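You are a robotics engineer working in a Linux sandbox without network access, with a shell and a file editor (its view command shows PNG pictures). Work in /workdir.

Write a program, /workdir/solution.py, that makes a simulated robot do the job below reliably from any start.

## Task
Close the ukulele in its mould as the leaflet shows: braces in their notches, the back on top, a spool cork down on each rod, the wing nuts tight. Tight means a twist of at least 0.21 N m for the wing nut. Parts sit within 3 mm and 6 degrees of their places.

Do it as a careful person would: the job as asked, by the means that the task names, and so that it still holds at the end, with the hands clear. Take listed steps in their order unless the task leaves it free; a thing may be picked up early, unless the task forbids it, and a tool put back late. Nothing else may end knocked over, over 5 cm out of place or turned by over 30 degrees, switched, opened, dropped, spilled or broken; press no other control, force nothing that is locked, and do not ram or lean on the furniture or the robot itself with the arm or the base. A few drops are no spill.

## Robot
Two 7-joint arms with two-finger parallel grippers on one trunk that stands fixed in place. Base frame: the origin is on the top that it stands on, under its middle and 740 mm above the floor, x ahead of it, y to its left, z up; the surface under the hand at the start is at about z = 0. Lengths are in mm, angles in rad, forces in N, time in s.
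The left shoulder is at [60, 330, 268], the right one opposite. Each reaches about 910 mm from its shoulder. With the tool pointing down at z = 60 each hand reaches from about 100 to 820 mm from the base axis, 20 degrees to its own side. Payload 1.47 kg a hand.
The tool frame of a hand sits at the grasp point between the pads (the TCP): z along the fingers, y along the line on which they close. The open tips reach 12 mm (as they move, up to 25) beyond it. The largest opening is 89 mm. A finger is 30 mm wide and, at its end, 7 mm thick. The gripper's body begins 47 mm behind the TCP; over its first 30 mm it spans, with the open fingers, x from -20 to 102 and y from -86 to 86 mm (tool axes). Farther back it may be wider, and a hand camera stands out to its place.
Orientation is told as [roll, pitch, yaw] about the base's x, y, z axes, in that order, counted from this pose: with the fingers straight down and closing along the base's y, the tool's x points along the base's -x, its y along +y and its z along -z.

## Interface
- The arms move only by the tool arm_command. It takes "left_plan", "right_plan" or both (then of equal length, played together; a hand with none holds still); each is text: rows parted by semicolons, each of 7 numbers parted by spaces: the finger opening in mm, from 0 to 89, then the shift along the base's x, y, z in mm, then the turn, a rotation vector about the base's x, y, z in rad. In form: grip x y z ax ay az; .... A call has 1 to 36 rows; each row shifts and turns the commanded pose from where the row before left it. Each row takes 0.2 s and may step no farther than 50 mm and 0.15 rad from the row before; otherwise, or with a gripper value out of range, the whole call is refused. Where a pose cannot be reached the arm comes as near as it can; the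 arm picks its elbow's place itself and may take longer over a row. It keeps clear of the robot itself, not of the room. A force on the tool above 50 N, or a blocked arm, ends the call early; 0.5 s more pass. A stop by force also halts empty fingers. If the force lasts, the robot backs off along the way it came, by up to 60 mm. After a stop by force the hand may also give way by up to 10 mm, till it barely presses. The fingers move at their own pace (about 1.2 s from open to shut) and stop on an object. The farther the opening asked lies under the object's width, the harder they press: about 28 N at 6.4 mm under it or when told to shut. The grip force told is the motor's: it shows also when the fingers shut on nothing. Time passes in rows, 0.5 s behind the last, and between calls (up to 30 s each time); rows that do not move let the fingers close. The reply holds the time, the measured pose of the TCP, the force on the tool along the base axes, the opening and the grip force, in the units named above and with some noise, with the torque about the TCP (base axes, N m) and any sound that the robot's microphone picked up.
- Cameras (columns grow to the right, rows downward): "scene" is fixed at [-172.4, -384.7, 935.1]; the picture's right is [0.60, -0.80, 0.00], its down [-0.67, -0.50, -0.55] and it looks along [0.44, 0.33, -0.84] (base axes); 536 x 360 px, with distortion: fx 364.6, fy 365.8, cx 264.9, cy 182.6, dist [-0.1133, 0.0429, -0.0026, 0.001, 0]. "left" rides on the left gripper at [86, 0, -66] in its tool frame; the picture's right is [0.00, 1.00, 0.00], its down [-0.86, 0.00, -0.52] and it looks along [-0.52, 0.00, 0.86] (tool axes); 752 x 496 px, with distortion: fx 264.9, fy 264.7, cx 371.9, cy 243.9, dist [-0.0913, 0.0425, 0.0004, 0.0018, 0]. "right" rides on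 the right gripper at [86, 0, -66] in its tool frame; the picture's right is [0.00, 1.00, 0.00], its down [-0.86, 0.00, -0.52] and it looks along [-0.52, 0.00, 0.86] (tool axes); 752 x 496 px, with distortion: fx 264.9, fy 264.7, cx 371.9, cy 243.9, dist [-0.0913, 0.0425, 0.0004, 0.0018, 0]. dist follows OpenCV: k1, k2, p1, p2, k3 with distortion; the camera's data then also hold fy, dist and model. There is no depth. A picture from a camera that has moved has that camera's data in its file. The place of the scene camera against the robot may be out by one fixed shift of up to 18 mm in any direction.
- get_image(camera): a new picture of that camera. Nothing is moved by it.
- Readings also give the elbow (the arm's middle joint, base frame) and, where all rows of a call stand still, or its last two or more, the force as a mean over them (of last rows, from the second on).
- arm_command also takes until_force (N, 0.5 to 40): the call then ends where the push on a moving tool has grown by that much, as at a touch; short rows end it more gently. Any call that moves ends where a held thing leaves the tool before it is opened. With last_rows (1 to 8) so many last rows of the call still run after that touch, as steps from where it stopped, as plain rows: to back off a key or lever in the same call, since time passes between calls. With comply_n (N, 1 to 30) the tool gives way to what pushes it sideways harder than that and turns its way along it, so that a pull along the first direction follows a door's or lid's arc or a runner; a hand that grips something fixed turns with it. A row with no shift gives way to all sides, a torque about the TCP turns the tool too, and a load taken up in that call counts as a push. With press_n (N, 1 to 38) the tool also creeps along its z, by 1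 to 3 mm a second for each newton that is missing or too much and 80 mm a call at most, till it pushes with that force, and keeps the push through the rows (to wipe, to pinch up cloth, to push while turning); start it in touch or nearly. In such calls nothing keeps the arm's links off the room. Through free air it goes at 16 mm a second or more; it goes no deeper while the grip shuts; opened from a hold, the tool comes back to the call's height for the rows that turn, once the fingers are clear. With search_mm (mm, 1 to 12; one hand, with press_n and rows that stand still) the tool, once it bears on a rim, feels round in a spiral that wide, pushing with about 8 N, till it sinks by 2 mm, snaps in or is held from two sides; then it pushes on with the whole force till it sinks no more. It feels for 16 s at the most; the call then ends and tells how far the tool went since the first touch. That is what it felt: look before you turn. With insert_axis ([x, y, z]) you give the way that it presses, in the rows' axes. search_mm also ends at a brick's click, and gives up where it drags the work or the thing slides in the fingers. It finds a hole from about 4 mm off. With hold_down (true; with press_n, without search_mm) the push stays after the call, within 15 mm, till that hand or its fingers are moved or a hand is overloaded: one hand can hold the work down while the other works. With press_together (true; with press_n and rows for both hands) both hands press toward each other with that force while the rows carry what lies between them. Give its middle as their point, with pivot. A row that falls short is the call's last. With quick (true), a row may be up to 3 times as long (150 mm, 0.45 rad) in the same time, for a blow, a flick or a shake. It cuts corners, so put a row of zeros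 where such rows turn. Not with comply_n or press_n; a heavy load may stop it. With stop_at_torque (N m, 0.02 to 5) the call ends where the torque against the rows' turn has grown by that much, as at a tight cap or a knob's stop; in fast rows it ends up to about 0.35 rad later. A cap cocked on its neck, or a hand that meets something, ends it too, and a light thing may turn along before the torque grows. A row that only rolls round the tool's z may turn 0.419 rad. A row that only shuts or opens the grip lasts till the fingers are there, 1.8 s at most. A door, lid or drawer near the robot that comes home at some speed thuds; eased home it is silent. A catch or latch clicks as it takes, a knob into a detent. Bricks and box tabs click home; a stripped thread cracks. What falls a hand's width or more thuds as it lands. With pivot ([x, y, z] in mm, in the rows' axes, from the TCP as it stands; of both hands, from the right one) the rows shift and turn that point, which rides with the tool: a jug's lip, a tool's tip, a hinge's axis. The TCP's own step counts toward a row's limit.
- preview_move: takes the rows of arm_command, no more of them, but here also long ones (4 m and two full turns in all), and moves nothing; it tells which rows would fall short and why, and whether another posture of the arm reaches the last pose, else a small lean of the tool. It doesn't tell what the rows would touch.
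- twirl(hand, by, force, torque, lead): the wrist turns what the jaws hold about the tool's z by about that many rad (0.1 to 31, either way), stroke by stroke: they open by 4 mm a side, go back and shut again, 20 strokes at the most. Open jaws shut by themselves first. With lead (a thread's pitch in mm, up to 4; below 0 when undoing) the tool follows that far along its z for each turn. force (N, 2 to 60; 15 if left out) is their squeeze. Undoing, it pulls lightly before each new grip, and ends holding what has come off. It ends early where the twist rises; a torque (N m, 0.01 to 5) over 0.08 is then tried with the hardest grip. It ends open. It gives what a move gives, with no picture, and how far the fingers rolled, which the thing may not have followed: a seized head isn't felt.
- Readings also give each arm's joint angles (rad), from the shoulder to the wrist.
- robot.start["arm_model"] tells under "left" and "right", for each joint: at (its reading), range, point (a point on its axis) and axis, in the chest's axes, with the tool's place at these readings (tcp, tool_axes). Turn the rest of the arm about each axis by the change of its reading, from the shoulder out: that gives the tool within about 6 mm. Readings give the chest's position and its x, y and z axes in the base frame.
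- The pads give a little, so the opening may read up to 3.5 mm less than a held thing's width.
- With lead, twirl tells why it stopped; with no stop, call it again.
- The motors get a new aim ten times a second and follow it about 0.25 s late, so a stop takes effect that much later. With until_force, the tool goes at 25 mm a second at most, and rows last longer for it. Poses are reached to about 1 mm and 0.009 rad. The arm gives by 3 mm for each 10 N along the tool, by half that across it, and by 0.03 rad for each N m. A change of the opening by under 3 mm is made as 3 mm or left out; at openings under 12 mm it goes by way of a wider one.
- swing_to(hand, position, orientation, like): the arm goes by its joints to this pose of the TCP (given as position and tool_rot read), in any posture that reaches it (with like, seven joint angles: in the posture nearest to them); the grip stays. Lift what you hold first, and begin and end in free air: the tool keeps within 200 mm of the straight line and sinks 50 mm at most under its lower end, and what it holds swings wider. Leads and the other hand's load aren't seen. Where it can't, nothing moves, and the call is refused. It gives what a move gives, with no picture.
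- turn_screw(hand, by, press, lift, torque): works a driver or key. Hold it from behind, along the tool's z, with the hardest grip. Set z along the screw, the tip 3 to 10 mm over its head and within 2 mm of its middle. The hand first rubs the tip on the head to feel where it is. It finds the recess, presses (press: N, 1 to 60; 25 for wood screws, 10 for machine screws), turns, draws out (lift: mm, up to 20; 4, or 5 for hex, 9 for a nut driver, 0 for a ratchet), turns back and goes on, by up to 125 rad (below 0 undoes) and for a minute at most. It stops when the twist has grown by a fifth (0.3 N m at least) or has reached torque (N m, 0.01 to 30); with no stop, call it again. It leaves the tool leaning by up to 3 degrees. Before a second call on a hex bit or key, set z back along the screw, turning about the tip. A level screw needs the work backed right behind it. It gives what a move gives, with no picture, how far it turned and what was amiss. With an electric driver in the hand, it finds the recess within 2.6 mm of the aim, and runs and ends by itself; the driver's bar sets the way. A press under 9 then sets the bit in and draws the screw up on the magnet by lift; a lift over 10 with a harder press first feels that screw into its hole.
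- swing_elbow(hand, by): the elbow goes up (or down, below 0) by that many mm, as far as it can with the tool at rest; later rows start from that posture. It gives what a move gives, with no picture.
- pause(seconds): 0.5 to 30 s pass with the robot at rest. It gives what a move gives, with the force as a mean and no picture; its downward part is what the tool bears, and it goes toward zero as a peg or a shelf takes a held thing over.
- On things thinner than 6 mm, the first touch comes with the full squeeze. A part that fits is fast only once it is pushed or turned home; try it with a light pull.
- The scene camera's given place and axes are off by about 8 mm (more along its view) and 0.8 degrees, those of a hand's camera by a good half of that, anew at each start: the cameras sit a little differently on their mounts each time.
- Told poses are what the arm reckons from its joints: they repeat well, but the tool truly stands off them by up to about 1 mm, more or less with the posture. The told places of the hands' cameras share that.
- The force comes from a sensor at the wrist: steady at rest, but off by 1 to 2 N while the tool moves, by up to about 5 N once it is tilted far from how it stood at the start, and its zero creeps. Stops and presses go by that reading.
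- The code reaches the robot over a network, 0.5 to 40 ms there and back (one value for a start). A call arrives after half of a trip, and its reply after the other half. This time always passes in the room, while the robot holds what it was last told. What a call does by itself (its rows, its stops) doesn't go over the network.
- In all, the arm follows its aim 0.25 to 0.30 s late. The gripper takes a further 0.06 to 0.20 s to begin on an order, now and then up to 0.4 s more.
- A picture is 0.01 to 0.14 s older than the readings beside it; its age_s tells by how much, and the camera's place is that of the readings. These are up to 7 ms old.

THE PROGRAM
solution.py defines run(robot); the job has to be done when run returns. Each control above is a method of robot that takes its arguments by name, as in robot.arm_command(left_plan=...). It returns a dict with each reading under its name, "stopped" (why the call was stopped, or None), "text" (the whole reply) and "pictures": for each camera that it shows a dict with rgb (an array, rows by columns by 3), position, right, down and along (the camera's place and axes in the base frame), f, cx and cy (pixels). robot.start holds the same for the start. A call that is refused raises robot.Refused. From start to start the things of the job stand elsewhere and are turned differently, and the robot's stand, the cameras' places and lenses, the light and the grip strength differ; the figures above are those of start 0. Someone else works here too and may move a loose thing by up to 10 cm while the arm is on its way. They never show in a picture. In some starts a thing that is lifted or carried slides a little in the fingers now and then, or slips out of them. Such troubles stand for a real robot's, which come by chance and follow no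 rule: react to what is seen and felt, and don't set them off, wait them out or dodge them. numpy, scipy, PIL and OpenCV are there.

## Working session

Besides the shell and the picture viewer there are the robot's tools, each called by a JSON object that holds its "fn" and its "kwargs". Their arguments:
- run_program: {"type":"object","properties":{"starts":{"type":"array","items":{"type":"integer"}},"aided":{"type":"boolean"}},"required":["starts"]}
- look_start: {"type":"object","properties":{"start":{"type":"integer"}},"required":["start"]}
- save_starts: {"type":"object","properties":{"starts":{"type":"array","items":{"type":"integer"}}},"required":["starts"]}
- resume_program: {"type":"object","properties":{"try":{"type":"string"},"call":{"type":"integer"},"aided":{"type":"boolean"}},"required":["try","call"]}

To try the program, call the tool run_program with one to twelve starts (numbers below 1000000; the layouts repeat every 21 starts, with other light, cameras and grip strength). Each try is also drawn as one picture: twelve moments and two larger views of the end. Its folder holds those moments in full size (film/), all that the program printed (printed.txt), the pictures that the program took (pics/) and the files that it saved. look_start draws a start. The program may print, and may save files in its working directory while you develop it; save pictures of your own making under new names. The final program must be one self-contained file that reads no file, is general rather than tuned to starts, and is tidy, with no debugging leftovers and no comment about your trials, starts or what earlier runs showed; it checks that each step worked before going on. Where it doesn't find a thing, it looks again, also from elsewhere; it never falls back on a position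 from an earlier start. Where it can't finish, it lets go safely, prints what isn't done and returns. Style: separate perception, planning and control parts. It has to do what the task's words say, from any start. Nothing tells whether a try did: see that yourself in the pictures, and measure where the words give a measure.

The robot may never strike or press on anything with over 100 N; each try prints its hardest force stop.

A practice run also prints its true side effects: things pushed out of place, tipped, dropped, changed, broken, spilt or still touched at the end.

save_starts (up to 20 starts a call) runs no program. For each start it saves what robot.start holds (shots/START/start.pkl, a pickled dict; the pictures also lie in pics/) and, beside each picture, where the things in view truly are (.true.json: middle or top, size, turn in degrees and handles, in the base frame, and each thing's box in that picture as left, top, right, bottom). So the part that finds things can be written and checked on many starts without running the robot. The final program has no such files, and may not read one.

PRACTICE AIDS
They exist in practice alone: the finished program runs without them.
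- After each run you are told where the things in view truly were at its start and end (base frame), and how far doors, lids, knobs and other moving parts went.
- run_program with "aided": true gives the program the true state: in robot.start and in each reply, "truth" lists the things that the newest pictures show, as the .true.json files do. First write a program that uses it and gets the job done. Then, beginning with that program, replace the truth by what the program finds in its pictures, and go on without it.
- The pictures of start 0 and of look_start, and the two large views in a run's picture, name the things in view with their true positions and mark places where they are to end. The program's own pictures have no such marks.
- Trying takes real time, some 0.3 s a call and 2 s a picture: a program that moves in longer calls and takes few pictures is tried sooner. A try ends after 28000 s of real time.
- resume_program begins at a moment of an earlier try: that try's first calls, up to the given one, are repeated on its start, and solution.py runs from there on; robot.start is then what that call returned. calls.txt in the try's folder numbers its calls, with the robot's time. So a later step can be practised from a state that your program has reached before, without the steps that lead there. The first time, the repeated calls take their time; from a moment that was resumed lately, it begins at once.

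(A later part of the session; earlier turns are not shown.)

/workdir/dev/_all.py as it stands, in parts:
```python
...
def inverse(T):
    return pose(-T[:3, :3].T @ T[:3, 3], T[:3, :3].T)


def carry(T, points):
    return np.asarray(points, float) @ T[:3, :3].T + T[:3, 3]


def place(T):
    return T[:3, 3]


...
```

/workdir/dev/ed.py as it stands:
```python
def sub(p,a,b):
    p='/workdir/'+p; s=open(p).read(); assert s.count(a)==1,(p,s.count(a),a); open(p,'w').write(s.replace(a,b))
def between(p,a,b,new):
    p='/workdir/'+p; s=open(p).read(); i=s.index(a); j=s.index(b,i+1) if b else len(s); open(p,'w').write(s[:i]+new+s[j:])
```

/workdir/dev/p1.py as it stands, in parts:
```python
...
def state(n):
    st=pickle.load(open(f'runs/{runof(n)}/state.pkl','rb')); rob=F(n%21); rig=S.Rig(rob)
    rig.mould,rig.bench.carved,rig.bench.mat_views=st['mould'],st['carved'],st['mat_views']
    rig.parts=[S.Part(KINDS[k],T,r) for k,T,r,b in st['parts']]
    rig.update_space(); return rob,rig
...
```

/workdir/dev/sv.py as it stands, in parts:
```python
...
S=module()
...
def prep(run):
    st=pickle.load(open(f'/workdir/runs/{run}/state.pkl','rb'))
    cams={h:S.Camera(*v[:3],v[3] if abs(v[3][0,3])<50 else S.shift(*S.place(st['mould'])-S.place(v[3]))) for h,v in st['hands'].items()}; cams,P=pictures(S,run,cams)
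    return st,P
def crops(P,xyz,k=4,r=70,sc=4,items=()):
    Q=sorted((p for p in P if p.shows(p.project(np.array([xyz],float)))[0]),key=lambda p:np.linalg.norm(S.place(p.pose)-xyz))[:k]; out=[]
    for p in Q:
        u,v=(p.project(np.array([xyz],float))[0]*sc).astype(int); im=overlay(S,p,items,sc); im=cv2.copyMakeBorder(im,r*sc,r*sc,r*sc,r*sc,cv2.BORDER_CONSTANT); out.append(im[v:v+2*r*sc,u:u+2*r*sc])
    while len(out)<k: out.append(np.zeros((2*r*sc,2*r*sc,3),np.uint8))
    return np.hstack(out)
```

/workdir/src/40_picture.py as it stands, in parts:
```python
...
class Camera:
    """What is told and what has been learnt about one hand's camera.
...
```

{"fn": "run_program", "kwargs": {"starts": [29,30,34,35,36,37,38,39,40,41,42], "aided": true}}

```text
start 29: the program ran to its end; ended at 120 s after 63 calls; force stops 0; side effects: none; picture: runs/013_start29/film.png
truly, at the start (base frame, mm): middle brace middle [225.0, -109.0, 9.0], turned 23.0 degrees; short brace middle [413.0, 250.0, 7.0], turned -90.0 degrees; long brace middle [81.0, -126.0, 7.0], turned 4.0 degrees; ukulele back middle [442.0, 358.0, 13.0], turned 177.0 degrees; clamp spool middle [99.0, -9.0, 9.0], turned -156.0 degrees; clamp spool middle [348.0, -207.0, 9.0], turned -178.0 degrees; clamp spool middle [337.0, -134.0, 9.0], turned -72.0 degrees; clamp spool middle [658.0, -307.0, 9.0], turned 28.0 degrees; wing nut middle [273.0, -248.0, 7.0], turned 2.0 degrees; wing nut middle [644.0, -216.0, 7.0], turned -59.0 degrees; wing nut middle [400.0, -262.0, 7.0], turned 98.0 degrees; wing nut middle [484.0, -145.0, 7.0], turned -10.0 degrees; rectifier valve middle [418.0, -339.0, 57.0], turned -90.0 degrees; power valve middle [333.0, -339.0, 49.0], turned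 -90.0 degrees; small valve middle [418.0, -393.0, 43.0], turned -90.0 degrees; small valve middle [333.0, -393.0, 43.0], turned -90.0 degrees
truly, at the end (base frame, mm): middle brace middle [225.0, -109.0, 9.0], turned 23.0 degrees; short brace middle [413.0, 250.0, 7.0], turned -90.0 degrees; long brace middle [81.0, -126.0, 7.0], turned 4.0 degrees; ukulele back middle [442.0, 358.0, 13.0], turned 177.0 degrees; clamp spool middle [178.0, -309.0, 9.0], turned -106.0 degrees; clamp spool middle [99.0, -9.0, 9.0], turned -156.0 degrees; clamp spool middle [348.0, -207.0, 9.0], turned -178.0 degrees; clamp spool middle [337.0, -134.0, 9.0], turned -72.0 degrees; clamp spool middle [658.0, -307.0, 9.0], turned 28.0 degrees; wing nut middle [273.0, -248.0, 7.0], turned 2.0 degrees; wing nut middle [88.0, 83.0, 7.0], turned 125.0 degrees; wing nut middle [644.0, -216.0, 7.0], turned -59.0 degrees; wing nut middle [400.0, -262.0, 7.0], turned 98.0 degrees; wing nut middle [484.0, -145.0, 7.0], turned -10.0 degrees; brace rest middle [195.0, 27.0, 4.0], turned -91.0 degrees; ukulele leaflet middle [616.0, 38.0, 133.0], turned -90.0 degrees
15 120 0.65
real s 247 cpu 26

start 30: the program ran to its end; ended at 111 s after 59 calls; force stops 0; side effects: none; picture: runs/013_start30/film.png
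truly, at the start (base frame, mm): middle brace middle [126.0, 130.0, 7.0], turned 16.0 degrees; short brace middle [66.0, 154.0, 7.0], turned 12.0 degrees; long brace middle [53.0, -199.0, 7.0], turned 160.0 degrees; ukulele back middle [355.0, 332.0, 13.0], turned 179.0 degrees; clamp spool middle [88.0, -58.0, 9.0], turned 133.0 degrees; clamp spool middle [508.0, -331.0, 9.0], turned 119.0 degrees; clamp spool middle [366.0, -246.0, 9.0], turned 1.0 degrees; clamp spool middle [658.0, -232.0, 9.0], turned 156.0 degrees; clamp spool middle [549.0, -217.0, 9.0], turned -175.0 degrees; wing nut middle [221.0, -275.0, 7.0], turned -109.0 degrees; wing nut middle [226.0, -211.0, 7.0], turned -177.0 degrees; wing nut middle [267.0, -128.0, 7.0], turned 42.0 degrees; wing nut middle [132.0, -162.0, 7.0], turned 97.0 degrees; wing nut middle [467.0, -172.0, 7.0], turned -19.0 degrees; power valve middle [333.0, -339.0, 49.0], turned -90.0 degrees; rectifier valve middle [418.0, -339.0, 57.0], turned -90.0 degrees
truly, at the end (base frame, mm): middle brace middle [126.0, 130.0, 7.0], turned 16.0 degrees; short brace middle [66.0, 154.0, 7.0], turned 12.0 degrees; long brace middle [53.0, -199.0, 7.0], turned 160.0 degrees; ukulele back middle [355.0, 332.0, 13.0], turned 179.0 degrees; clamp spool middle [88.0, -58.0, 9.0], turned 133.0 degrees; clamp spool middle [508.0, -331.0, 9.0], turned 119.0 degrees; clamp spool middle [366.0, -246.0, 9.0], turned 1.0 degrees; clamp spool middle [658.0, -232.0, 9.0], turned 156.0 degrees; clamp spool middle [549.0, -217.0, 9.0], turned -175.0 degrees; wing nut middle [221.0, -275.0, 7.0], turned -109.0 degrees; wing nut middle [226.0, -211.0, 7.0], turned -177.0 degrees; wing nut middle [267.0, -128.0, 7.0], turned 42.0 degrees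; wing nut middle [132.0, -162.0, 7.0], turned 97.0 degrees; wing nut middle [467.0, -172.0, 7.0], turned -19.0 degrees; brace rest middle [198.0, 48.0, 4.0], turned -90.0 degrees; ukulele leaflet middle [611.0, 70.0, 133.0], turned -90.0 degrees
15 111 0.61
real s 216 cpu 26

start 34: the program ran to its end; ended at 119 s after 62 calls; force stops 0; side effects: none; picture: runs/013_start34/film.png
truly, at the start (base frame, mm): middle brace middle [98.0, 210.0, 7.0], turned 90.0 degrees; short brace middle [104.0, 113.0, 7.0], turned 155.0 degrees; long brace middle [184.0, -19.0, 10.0], turned -159.0 degrees; ukulele back middle [362.0, 304.0, 13.0], turned -179.0 degrees; clamp spool middle [451.0, -159.0, 9.0], turned -168.0 degrees; clamp spool middle [115.0, -79.0, 9.0], turned -113.0 degrees; clamp spool middle [174.0, -250.0, 9.0], turned -114.0 degrees; clamp spool middle [265.0, -218.0, 9.0], turned -137.0 degrees; clamp spool middle [349.0, -198.0, 9.0], turned 137.0 degrees; wing nut middle [427.0, -222.0, 7.0], turned -134.0 degrees; wing nut middle [569.0, -216.0, 7.0], turned 2.0 degrees; wing nut middle [517.0, -234.0, 7.0], turned 29.0 degrees; wing nut middle [404.0, -274.0, 7.0], turned -90.0 degrees; rectifier valve middle [418.0, -339.0, 57.0], turned -90.0 degrees; power valve middle [333.0, -339.0, 49.0], turned -90.0 degrees; small valve middle [418.0, -393.0, 43.0], turned -90.0 degrees
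truly, at the end (base frame, mm): middle brace middle [98.0, 210.0, 7.0], turned 90.0 degrees; short brace middle [104.0, 113.0, 7.0], turned 155.0 degrees; long brace middle [184.0, -19.0, 10.0], turned -159.0 degrees; ukulele back middle [362.0, 304.0, 13.0], turned -179.0 degrees; clamp spool middle [451.0, -159.0, 9.0], turned -168.0 degrees; clamp spool middle [115.0, -79.0, 9.0], turned -113.0 degrees; clamp spool middle [174.0, -250.0, 9.0], turned -114.0 degrees; clamp spool middle [265.0, -218.0, 9.0], turned -137.0 degrees; clamp spool middle [349.0, -198.0, 9.0], turned 137.0 degrees; wing nut middle [427.0, -222.0, 7.0], turned -134.0 degrees; wing nut middle [100.0, 13.0, 7.0], turned -3.0 degrees; wing nut middle [517.0, -234.0, 7.0], turned 29.0 degrees; wing nut middle [404.0, -274.0, 7.0], turned -90.0 degrees; brace rest middle [198.0, 48.0, 4.0], turned -90.0 degrees; ukulele leaflet middle [617.0, 40.0, 133.0], turned -90.0 degrees; power valve middle [248.0, -339.0, 49.0], turned -90.0 degrees
15 119 0.83
real s 268 cpu 26

start 35: the program ran to its end; ended at 109 s after 59 calls; force stops 0; side effects: none; picture: runs/013_start35/film.png
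truly, at the start (base frame, mm): middle brace middle [85.0, 635.0, 7.0], turned 133.0 degrees; short brace middle [231.0, 684.0, 4.0], turned -153.0 degrees; long brace middle [170.0, 538.0, 10.0], turned 75.0 degrees; ukulele back middle [378.0, 758.0, 13.0], turned -180.0 degrees; clamp spool middle [103.0, 443.0, 9.0], turned -121.0 degrees; clamp spool middle [450.0, 208.0, 9.0], turned -112.0 degrees; clamp spool middle [316.0, 241.0, 9.0], turned -156.0 degrees; clamp spool middle [590.0, 199.0, 9.0], turned -158.0 degrees; wing nut middle [287.0, 318.0, 7.0], turned 45.0 degrees; wing nut middle [245.0, 224.0, 7.0], turned -30.0 degrees; wing nut middle [409.0, 286.0, 7.0], turned 21.0 degrees; wing nut middle [484.0, 490.0, 7.0], turned -101.0 degrees; wing nut middle [138.0, 384.0, 7.0], turned 125.0 degrees; amplifier leaflet middle [617.0, -160.0, 133.0], turned -90.0 degrees; small valve middle [418.0, 57.0, 43.0], turned -90.0 degrees; rectifier valve middle [418.0, 111.0, 57.0], turned -90.0 degrees
truly, at the end (base frame, mm): middle brace middle [85.0, 635.0, 7.0], turned 133.0 degrees; short brace middle [231.0, 684.0, 4.0], turned -153.0 degrees; long brace middle [170.0, 538.0, 10.0], turned 75.0 degrees; ukulele back middle [378.0, 758.0, 13.0], turned -180.0 degrees; clamp spool middle [103.0, 443.0, 9.0], turned -121.0 degrees; clamp spool middle [64.0, 220.0, 9.0], turned 106.0 degrees; clamp spool middle [450.0, 208.0, 9.0], turned -112.0 degrees; clamp spool middle [316.0, 241.0, 9.0], turned -156.0 degrees; clamp spool middle [590.0, 199.0, 9.0], turned -158.0 degrees; wing nut middle [287.0, 318.0, 7.0], turned 45.0 degrees; wing nut middle [245.0, 224.0, 7.0], turned -30.0 degrees; wing nut middle [409.0, 286.0, 7.0], turned 21.0 degrees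; wing nut middle [484.0, 490.0, 7.0], turned -101.0 degrees; wing nut middle [138.0, 384.0, 7.0], turned 125.0 degrees; brace rest middle [198.0, 498.0, 4.0], turned -90.0 degrees; power valve middle [333.0, 111.0, 49.0], turned -90.0 degrees
15 109 0.79
real s 223 cpu 26

start 36: the program ran to its end; ended at 122 s after 62 calls; force stops 0; side effects: none; picture: runs/013_start36/film.png
truly, at the start (base frame, mm): middle brace middle [88.0, -140.0, 7.0], turned -172.0 degrees; short brace middle [51.0, 200.0, 7.0], turned 63.0 degrees; long brace middle [164.0, -162.0, 11.0], turned -166.0 degrees; ukulele back middle [328.0, 258.0, 13.0], turned -180.0 degrees; clamp spool middle [177.0, -303.0, 9.0], turned -16.0 degrees; clamp spool middle [338.0, -234.0, 9.0], turned 119.0 degrees; clamp spool middle [5.0, -219.0, 9.0], turned 120.0 degrees; clamp spool middle [272.0, -252.0, 9.0], turned -14.0 degrees; clamp spool middle [456.0, -276.0, 9.0], turned -25.0 degrees; wing nut middle [94.0, -50.0, 7.0], turned 175.0 degrees; wing nut middle [218.0, -181.0, 7.0], turned 52.0 degrees; wing nut middle [523.0, -345.0, 7.0], turned 144.0 degrees; wing nut middle [621.0, -253.0, 7.0], turned 156.0 degrees; wing nut middle [244.0, -314.0, 7.0], turned 85.0 degrees; rectifier valve middle [368.0, -389.0, 57.0], turned -90.0 degrees; power valve middle [283.0, -389.0, 49.0], turned -90.0 degrees
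truly, at the end (base frame, mm): middle brace middle [88.0, -140.0, 7.0], turned -172.0 degrees; short brace middle [51.0, 200.0, 7.0], turned 63.0 degrees; long brace middle [164.0, -162.0, 11.0], turned -166.0 degrees; ukulele back middle [328.0, 258.0, 13.0], turned -180.0 degrees; clamp spool middle [177.0, -303.0, 9.0], turned -16.0 degrees; clamp spool middle [338.0, -234.0, 9.0], turned 119.0 degrees; clamp spool middle [5.0, -219.0, 9.0], turned 120.0 degrees; clamp spool middle [272.0, -252.0, 9.0], turned -14.0 degrees; clamp spool middle [456.0, -276.0, 9.0], turned -25.0 degrees; wing nut middle [94.0, -50.0, 7.0], turned 175.0 degrees; wing nut middle [218.0, -181.0, 7.0], turned 52.0 degrees; wing nut middle [523.0, -345.0, 7.0], turned 144.0 degrees; wing nut middle [244.0, -314.0, 7.0], turned 85.0 degrees; brace rest middle [159.0, -13.0, 4.0], turned -93.0 degrees; ukulele leaflet middle [567.0, -10.0, 133.0], turned -90.0 degrees; power valve middle [198.0, -389.0, 49.0], turned -90.0 degrees
15 122 0.84
real s 276 cpu 26

start 37: the program ran to its end; ended at 102 s after 56 calls; force stops 0; side effects: none; picture: runs/013_start37/film.png
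truly, at the start (base frame, mm): middle brace middle [278.0, -49.0, 7.0], turned 99.0 degrees; short brace middle [175.0, 326.0, 9.0], turned -145.0 degrees; long brace middle [124.0, 60.0, 7.0], turned -173.0 degrees; ukulele back middle [363.0, 393.0, 13.0], turned -178.0 degrees; clamp spool middle [19.0, -146.0, 9.0], turned -163.0 degrees; clamp spool middle [404.0, -77.0, 9.0], turned -13.0 degrees; clamp spool middle [393.0, -149.0, 9.0], turned -158.0 degrees; clamp spool middle [487.0, -151.0, 9.0], turned -172.0 degrees; clamp spool middle [526.0, -224.0, 9.0], turned 142.0 degrees; wing nut middle [111.0, 181.0, 7.0], turned 142.0 degrees; wing nut middle [102.0, -50.0, 7.0], turned -10.0 degrees; wing nut middle [496.0, 52.0, 7.0], turned 82.0 degrees; wing nut middle [208.0, -96.0, 7.0], turned 133.0 degrees; wing nut middle [627.0, -151.0, 7.0], turned -17.0 degrees; rectifier valve middle [418.0, -239.0, 57.0], turned -90.0 degrees; power valve middle [333.0, -239.0, 49.0], turned -90.0 degrees
truly, at the end (base frame, mm): middle brace middle [278.0, -49.0, 7.0], turned 99.0 degrees; short brace middle [175.0, 326.0, 9.0], turned -145.0 degrees; long brace middle [124.0, 60.0, 7.0], turned -173.0 degrees; ukulele back middle [363.0, 393.0, 13.0], turned -178.0 degrees; clamp spool middle [19.0, -146.0, 9.0], turned -163.0 degrees; clamp spool middle [404.0, -77.0, 9.0], turned -13.0 degrees; clamp spool middle [393.0, -149.0, 9.0], turned -158.0 degrees; clamp spool middle [487.0, -151.0, 9.0], turned -172.0 degrees; clamp spool middle [526.0, -224.0, 9.0], turned 142.0 degrees; wing nut middle [111.0, 181.0, 7.0], turned 142.0 degrees; wing nut middle [102.0, -50.0, 7.0], turned -10.0 degrees; wing nut middle [496.0, 52.0, 7.0], turned 82.0 degrees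; wing nut middle [208.0, -96.0, 7.0], turned 133.0 degrees; wing nut middle [627.0, -151.0, 7.0], turned -17.0 degrees; brace rest middle [198.0, 148.0, 4.0], turned -90.0 degrees; ukulele leaflet middle [617.0, 140.0, 133.0], turned -90.0 degrees
15 102 0.79
real s 236 cpu 26

start 38: the program ran to its end; ended at 97 s after 59 calls; force stops 0; side effects: none; picture: runs/013_start38/film.png
truly, at the start (base frame, mm): middle brace middle [159.0, 585.0, 7.0], turned -5.0 degrees; short brace middle [142.0, 759.0, 7.0], turned -170.0 degrees; long brace middle [32.0, 432.0, 7.0], turned -68.0 degrees; ukulele back middle [370.0, 783.0, 13.0], turned 174.0 degrees; clamp spool middle [99.0, 531.0, 9.0], turned -55.0 degrees; clamp spool middle [320.0, 280.0, 9.0], turned -29.0 degrees; clamp spool middle [667.0, 270.0, 9.0], turned -19.0 degrees; clamp spool middle [480.0, 252.0, 9.0], turned 69.0 degrees; clamp spool middle [575.0, 224.0, 9.0], turned -149.0 degrees; wing nut middle [118.0, 170.0, 7.0], turned 128.0 degrees; wing nut middle [266.0, 348.0, 7.0], turned 48.0 degrees; wing nut middle [215.0, 238.0, 7.0], turned -135.0 degrees; wing nut middle [504.0, 152.0, 7.0], turned 66.0 degrees; wing nut middle [412.0, 313.0, 7.0], turned -107.0 degrees; small valve middle [333.0, 107.0, 43.0], turned -90.0 degrees; power valve middle [333.0, 161.0, 49.0], turned -90.0 degrees
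truly, at the end (base frame, mm): middle brace middle [159.0, 585.0, 7.0], turned -5.0 degrees; short brace middle [142.0, 759.0, 7.0], turned -170.0 degrees; long brace middle [32.0, 432.0, 7.0], turned -68.0 degrees; ukulele back middle [370.0, 783.0, 13.0], turned 174.0 degrees; clamp spool middle [99.0, 531.0, 9.0], turned -55.0 degrees; clamp spool middle [320.0, 280.0, 9.0], turned -29.0 degrees; clamp spool middle [667.0, 270.0, 9.0], turned -19.0 degrees; clamp spool middle [480.0, 252.0, 9.0], turned 69.0 degrees; wing nut middle [118.0, 170.0, 7.0], turned 128.0 degrees; wing nut middle [266.0, 348.0, 7.0], turned 48.0 degrees; wing nut middle [215.0, 238.0, 7.0], turned -135.0 degrees; wing nut middle [504.0, 152.0, 7.0], turned 66.0 degrees; wing nut middle [412.0, 313.0, 7.0], turned -107.0 degrees; brace rest middle [198.0, 548.0, 4.0], turned -90.0 degrees; power valve middle [333.0, 161.0, 49.0], turned -90.0 degrees; power valve middle [248.0, 161.0, 49.0], turned -90.0 degrees
15 97 0.84
real s 220 cpu 26

start 39: the program ran to its end; ended at 102 s after 57 calls; force stops 0; side effects: none; picture: runs/013_start39/film.png
truly, at the start (base frame, mm): middle brace middle [132.0, 164.0, 7.0], turned 31.0 degrees; short brace middle [173.0, -84.0, 10.0], turned -89.0 degrees; long brace middle [237.0, 60.0, 7.0], turned -4.0 degrees; ukulele back middle [369.0, 335.0, 13.0], turned 172.0 degrees; clamp spool middle [213.0, -217.0, 9.0], turned -48.0 degrees; clamp spool middle [352.0, -189.0, 9.0], turned 48.0 degrees; clamp spool middle [517.0, -241.0, 9.0], turned -71.0 degrees; wing nut middle [480.0, -83.0, 7.0], turned 102.0 degrees; wing nut middle [106.0, 83.0, 7.0], turned 26.0 degrees; wing nut middle [565.0, -310.0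, 7.0], turned -127.0 degrees; wing nut middle [267.0, -151.0, 7.0], turned -76.0 degrees; wing nut middle [485.0, -157.0, 7.0], turned -140.0 degrees; ukulele leaflet middle [617.0, 40.0, 133.0], turned -90.0 degrees; rectifier valve middle [418.0, -339.0, 57.0], turned -90.0 degrees; power valve middle [333.0, -339.0, 49.0], turned -90.0 degrees; power valve middle [248.0, -339.0, 49.0], turned -90.0 degrees
truly, at the end (base frame, mm): middle brace middle [132.0, 164.0, 7.0], turned 31.0 degrees; short brace middle [173.0, -84.0, 10.0], turned -89.0 degrees; long brace middle [237.0, 60.0, 7.0], turned -4.0 degrees; ukulele back middle [369.0, 335.0, 13.0], turned 172.0 degrees; clamp spool middle [213.0, -217.0, 9.0], turned -48.0 degrees; clamp spool middle [78.0, -90.0, 9.0], turned -27.0 degrees; clamp spool middle [352.0, -189.0, 9.0], turned 48.0 degrees; clamp spool middle [109.0, -193.0, 9.0], turned -40.0 degrees; clamp spool middle [517.0, -241.0, 9.0], turned -71.0 degrees; wing nut middle [480.0, -83.0, 7.0], turned 102.0 degrees; wing nut middle [106.0, 83.0, 7.0], turned 26.0 degrees; wing nut middle [565.0, -310.0, 7.0], turned -127.0 degrees; wing nut middle [267.0, -151.0, 7.0], turned -76.0 degrees; wing nut middle [485.0, -157.0, 7.0], turned -140.0 degrees; brace rest middle [198.0, 47.0, 4.0], turned -90.0 degrees; ukulele leaflet middle [617.0, 40.0, 133.0], turned -90.0 degrees
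15 102 0.75
real s 233 cpu 26

start 40: the program ran to its end; ended at 102 s after 56 calls; force stops 0; side effects: none; picture: runs/013_start40/film.png
truly, at the start (base frame, mm): middle brace middle [170.0, 110.0, 4.0], turned -3.0 degrees; short brace middle [467.0, 397.0, 7.0], turned -11.0 degrees; long brace middle [114.0, 122.0, 7.0], turned 169.0 degrees; ukulele back middle [324.0, 426.0, 13.0], turned 84.0 degrees; clamp spool middle [327.0, -52.0, 9.0], turned -162.0 degrees; clamp spool middle [103.0, -181.0, 9.0], turned 84.0 degrees; clamp spool middle [398.0, -68.0, 9.0], turned 112.0 degrees; clamp spool middle [97.0, -55.0, 9.0], turned 133.0 degrees; clamp spool middle [595.0, -117.0, 9.0], turned 89.0 degrees; wing nut middle [154.0, -108.0, 7.0], turned -99.0 degrees; wing nut middle [437.0, -143.0, 7.0], turned 118.0 degrees; wing nut middle [469.0, -82.0, 7.0], turned 113.0 degrees; wing nut middle [347.0, -114.0, 7.0], turned 77.0 degrees; wing nut middle [529.0, -145.0, 7.0], turned -142.0 degrees; ukulele leaflet middle [615.0, 147.0, 133.0], turned -90.0 degrees; power valve middle [333.0, -239.0, 49.0], turned -90.0 degrees
truly, at the end (base frame, mm): middle brace middle [170.0, 110.0, 4.0], turned -3.0 degrees; short brace middle [467.0, 397.0, 7.0], turned -11.0 degrees; long brace middle [114.0, 122.0, 7.0], turned 169.0 degrees; ukulele back middle [324.0, 426.0, 13.0], turned 84.0 degrees; clamp spool middle [327.0, -52.0, 9.0], turned -162.0 degrees; clamp spool middle [103.0, -181.0, 9.0], turned 84.0 degrees; clamp spool middle [398.0, -68.0, 9.0], turned 112.0 degrees; clamp spool middle [97.0, -55.0, 9.0], turned 133.0 degrees; clamp spool middle [595.0, -117.0, 9.0], turned 89.0 degrees; wing nut middle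 [154.0, -108.0, 7.0], turned -99.0 degrees; wing nut middle [437.0, -143.0, 7.0], turned 118.0 degrees; wing nut middle [469.0, -82.0, 7.0], turned 113.0 degrees; wing nut middle [347.0, -114.0, 7.0], turned 77.0 degrees; wing nut middle [529.0, -145.0, 7.0], turned -142.0 degrees; brace rest middle [198.0, 148.0, 4.0], turned -90.0 degrees; ukulele leaflet middle [615.0, 147.0, 133.0], turned -90.0 degrees
15 102 0.81
real s 237 cpu 26

start 41: the program ran to its end; ended at 104 s after 57 calls; force stops 0; side effects: none; picture: runs/013_start41/film.png
truly, at the start (base frame, mm): middle brace middle [213.0, -94.0, 10.0], turned 39.0 degrees; short brace middle [129.0, 245.0, 7.0], turned 26.0 degrees; long brace middle [105.0, 30.0, 7.0], turned 32.0 degrees; ukulele back middle [362.0, 292.0, 13.0], turned -172.0 degrees; clamp spool middle [234.0, -220.0, 9.0], turned 177.0 degrees; clamp spool middle [593.0, -270.0, 9.0], turned 12.0 degrees; clamp spool middle [459.0, -161.0, 9.0], turned 41.0 degrees; clamp spool middle [541.0, -351.0, 9.0], turned -30.0 degrees; clamp spool middle [528.0, -224.0, 9.0], turned 171.0 degrees; wing nut middle [120.0, -112.0, 7.0], turned 98.0 degrees; wing nut middle [368.0, -248.0, 7.0], turned -70.0 degrees; wing nut middle [38.0, -99.0, 7.0], turned -32.0 degrees; wing nut middle [140.0, -230.0, 7.0], turned 105.0 degrees; wing nut middle [484.0, 1.0, 7.0], turned 79.0 degrees; rectifier valve middle [418.0, -339.0, 57.0], turned -90.0 degrees; power valve middle [333.0, -339.0, 49.0], turned -90.0 degrees
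truly, at the end (base frame, mm): middle brace middle [213.0, -94.0, 10.0], turned 39.0 degrees; short brace middle [129.0, 245.0, 7.0], turned 26.0 degrees; long brace middle [105.0, 30.0, 7.0], turned 32.0 degrees; ukulele back middle [362.0, 292.0, 13.0], turned -172.0 degrees; clamp spool middle [234.0, -220.0, 9.0], turned 177.0 degrees; clamp spool middle [593.0, -270.0, 9.0], turned 12.0 degrees; clamp spool middle [459.0, -161.0, 9.0], turned 41.0 degrees; clamp spool middle [541.0, -351.0, 9.0], turned -30.0 degrees; clamp spool middle [528.0, -224.0, 9.0], turned 171.0 degrees; wing nut middle [120.0, -112.0, 7.0], turned 98.0 degrees; wing nut middle [368.0, -248.0, 7.0], turned -70.0 degrees; wing nut middle [38.0, -99.0, 7.0], turned -32.0 degrees; wing nut middle [140.0, -230.0, 7.0], turned 105.0 degrees; wing nut middle [484.0, 1.0, 7.0], turned 79.0 degrees; brace rest middle [198.0, 48.0, 4.0], turned -90.0 degrees; ukulele leaflet middle [615.0, 57.0, 133.0], turned -89.0 degrees
15 104 0.76
real s 197 cpu 24

start 42: the program ran to its end; ended at 106 s after 57 calls; force stops 0; side effects: none; picture: runs/013_start42/film.png
truly, at the start (base frame, mm): middle brace middle [67.0, -102.0, 7.0], turned 156.0 degrees; short brace middle [80.0, 180.0, 7.0], turned -18.0 degrees; long brace middle [105.0, 88.0, 9.0], turned 94.0 degrees; ukulele back middle [325.0, 328.0, 13.0], turned 176.0 degrees; clamp spool middle [330.0, -85.0, 9.0], turned -157.0 degrees; clamp spool middle [-17.0, -84.0, 9.0], turned -76.0 degrees; clamp spool middle [551.0, -240.0, 9.0], turned 87.0 degrees; clamp spool middle [248.0, -218.0, 9.0], turned -149.0 degrees; clamp spool middle [393.0, -136.0, 9.0], turned -100.0 degrees; wing nut middle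 [256.0, -139.0, 7.0], turned 50.0 degrees; wing nut middle [199.0, -119.0, 7.0], turned -173.0 degrees; wing nut middle [54.0, -220.0, 7.0], turned 164.0 degrees; wing nut middle [590.0, -121.0, 7.0], turned -38.0 degrees; wing nut middle [373.0, -206.0, 7.0], turned 66.0 degrees; rectifier valve middle [368.0, -289.0, 57.0], turned -90.0 degrees; power valve middle [283.0, -289.0, 49.0], turned -90.0 degrees
truly, at the end (base frame, mm): middle brace middle [67.0, -102.0, 7.0], turned 156.0 degrees; short brace middle [80.0, 180.0, 7.0], turned -18.0 degrees; long brace middle [105.0, 88.0, 9.0], turned 94.0 degrees; ukulele back middle [325.0, 328.0, 13.0], turned 176.0 degrees; clamp spool middle [330.0, -85.0, 9.0], turned -157.0 degrees; clamp spool middle [-17.0, -84.0, 9.0], turned -76.0 degrees; clamp spool middle [248.0, -218.0, 9.0], turned -149.0 degrees; clamp spool middle [393.0, -136.0, 9.0], turned -100.0 degrees; wing nut middle [256.0, -139.0, 7.0], turned 50.0 degrees; wing nut middle [199.0, -119.0, 7.0], turned -173.0 degrees; wing nut middle [54.0, -220.0, 7.0], turned 164.0 degrees; wing nut middle [373.0, -206.0, 7.0], turned 66.0 degrees; brace rest middle [148.0, 98.0, 4.0], turned -90.0 degrees; ukulele leaflet middle [566.0, 127.0, 133.0], turned -89.0 degrees; power valve middle [198.0, -289.0, 49.0], turned -90.0 degrees; power valve middle [283.0, -289.0, 49.0], turned -90.0 degrees
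15 106 0.57
real s 226 cpu 25
```

```bash
cd /workdir
(python3 dev/p1.py 5 29 22 > /tmp/a.txt 2>&1 &); timeout 500 python3 dev/p1.py 5 34 23; sleep 20; cat /tmp/a.txt
```

```text
34 wing nut [ 568. -208.] r1 R cost 14.4 (3.2,0.7) pitch -17 op 47 hov 240/90 q5 0.3/0.3 -> RELAY [55. 91.] t 31
34 wing nut [101.  21.] r1 R cost 17.3 (5.7,1.3) pitch 46 op 47 hov 90/90 q5 -0.5/1.1 -> RELAY [ 91. 113.] t 16
34 TROUBLE no way for the right arm empty wing nut [ -4. 140.] r0 R cost 3.0 (2.6,0.4) pitch 0 op 22 hov 90/90 q5 -1.1/-0.0 -> seat
34 NO MOVE [('wing nut', array([ 412., -275.]), 1)] 0
34 moves 20 swings 77 time 83
23 wing nut [ 257. -201.] r1 L cost 11.8 (0.7,0.9) pitch -0 op 47 hov 90/90 q5 0.0/-0.0 -> RELAY [487. 342.] t 38
23 wing nut [ 345. -251.] r1 L cost 13.5 (2.7,1.1) pitch 0 op 31 hov 90/90 q5 -0.0/0.0 -> RELAY [487. 334.] t 24
23 wing nut [ 573. -318.] r1 R cost 13.5 (1.6,1.6) pitch -17 op 47 hov 90/90 q5 -0.3/-0.0 -> RELAY [ 88. 111.] t 11
23 NO MOVE [('wing nut', array([477., -40.]), 1)] 0
23 moves 19 swings 80 time 100
29 spool [ 177. -310.] r0 L cost 5.6 (4.9,0.8) pitch 46 op 47 hov 90/90 q5 -0.0/-0.8 -> seat t 1
29 wing nut [ 272. -240.] r1 L cost 11.7 (1.7,0.6) pitch -17 op 47 hov 90/90 q5 0.2/0.2 -> RELAY [466. 320.] t 45
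29 wing nut [ 483. -137.] r1 L cost 14.9 (3.5,1.3) pitch 0 op 31 hov 90/90 q5 -0.0/0.0 -> RELAY [ 99. -76.] t 26
29 wing nut [ 650. -211.] r1 R cost 18.3 (6.6,0.9) pitch 46 op 42 hov 300/90 q5 0.7/0.4 -> RELAY [77. 69.] t 9
29 NO MOVE [('wing nut', array([ 390., -263.]), 1)] 0
29 moves 21 swings 75 time 109
22 NO MOVE [('long brace', array([240.,  25.]), 0)] 0
22 wing nut [ 406. -236.] r1 R cost 11.8 (1.1,0.6) pitch -0 op 31 hov 90/90 q5 0.0/-0.0 -> RELAY [115. 119.] t 18
22 wing nut [ 305. -247.] r1 R cost 12.7 (2.0,0.6) pitch 0 op 31 hov 90/90 q5 0.0/-0.0 -> RELAY [115. 119.] t 8
22 NO MOVE [('wing nut', array([ 279., -142.]), 1), ('wing nut', array([ 436., -134.]), 1)] 0
22 moves 18 swings 66 time 46
```

```bash
cd /workdir; cat > /tmp/t.py <<'EOF'
import sys; sys.path.insert(0,'dev')
from sv import *
out=[]
for run in('012_start22','013_start39'):
    st,P=prep(run); m=st['mould']
    for k,T,r,b in st['parts']:
        if k in('long brace','brace rest'):
            L=S.inverse(m)@T; e=74.5 if k=='long brace' else 207; print(run,k,S.carry(L,[(-e,0,6.5),(e,0,6.5)]).round(1).tolist())
        if k=='long brace': out.append(crops(P,S.place(T),k=3,r=80,sc=3))
cv2.imwrite('v/a.png',np.vstack(out))
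EOF
python3 /tmp/t.py
```

```text
012_start22 brace rest [[-127.6, -181.0, 8.8], [-154.8, 232.1, 9.6]]
012_start22 long brace [[-118.4, -90.6, 13.8], [-117.7, 58.4, 12.1]]
013_start39 brace rest [[-159.8, -198.6, 6.8], [-159.8, 215.4, 7.5]]
013_start39 long brace [[-125.9, -54.2, 12.4], [-116.7, 94.5, 12.0]]
```

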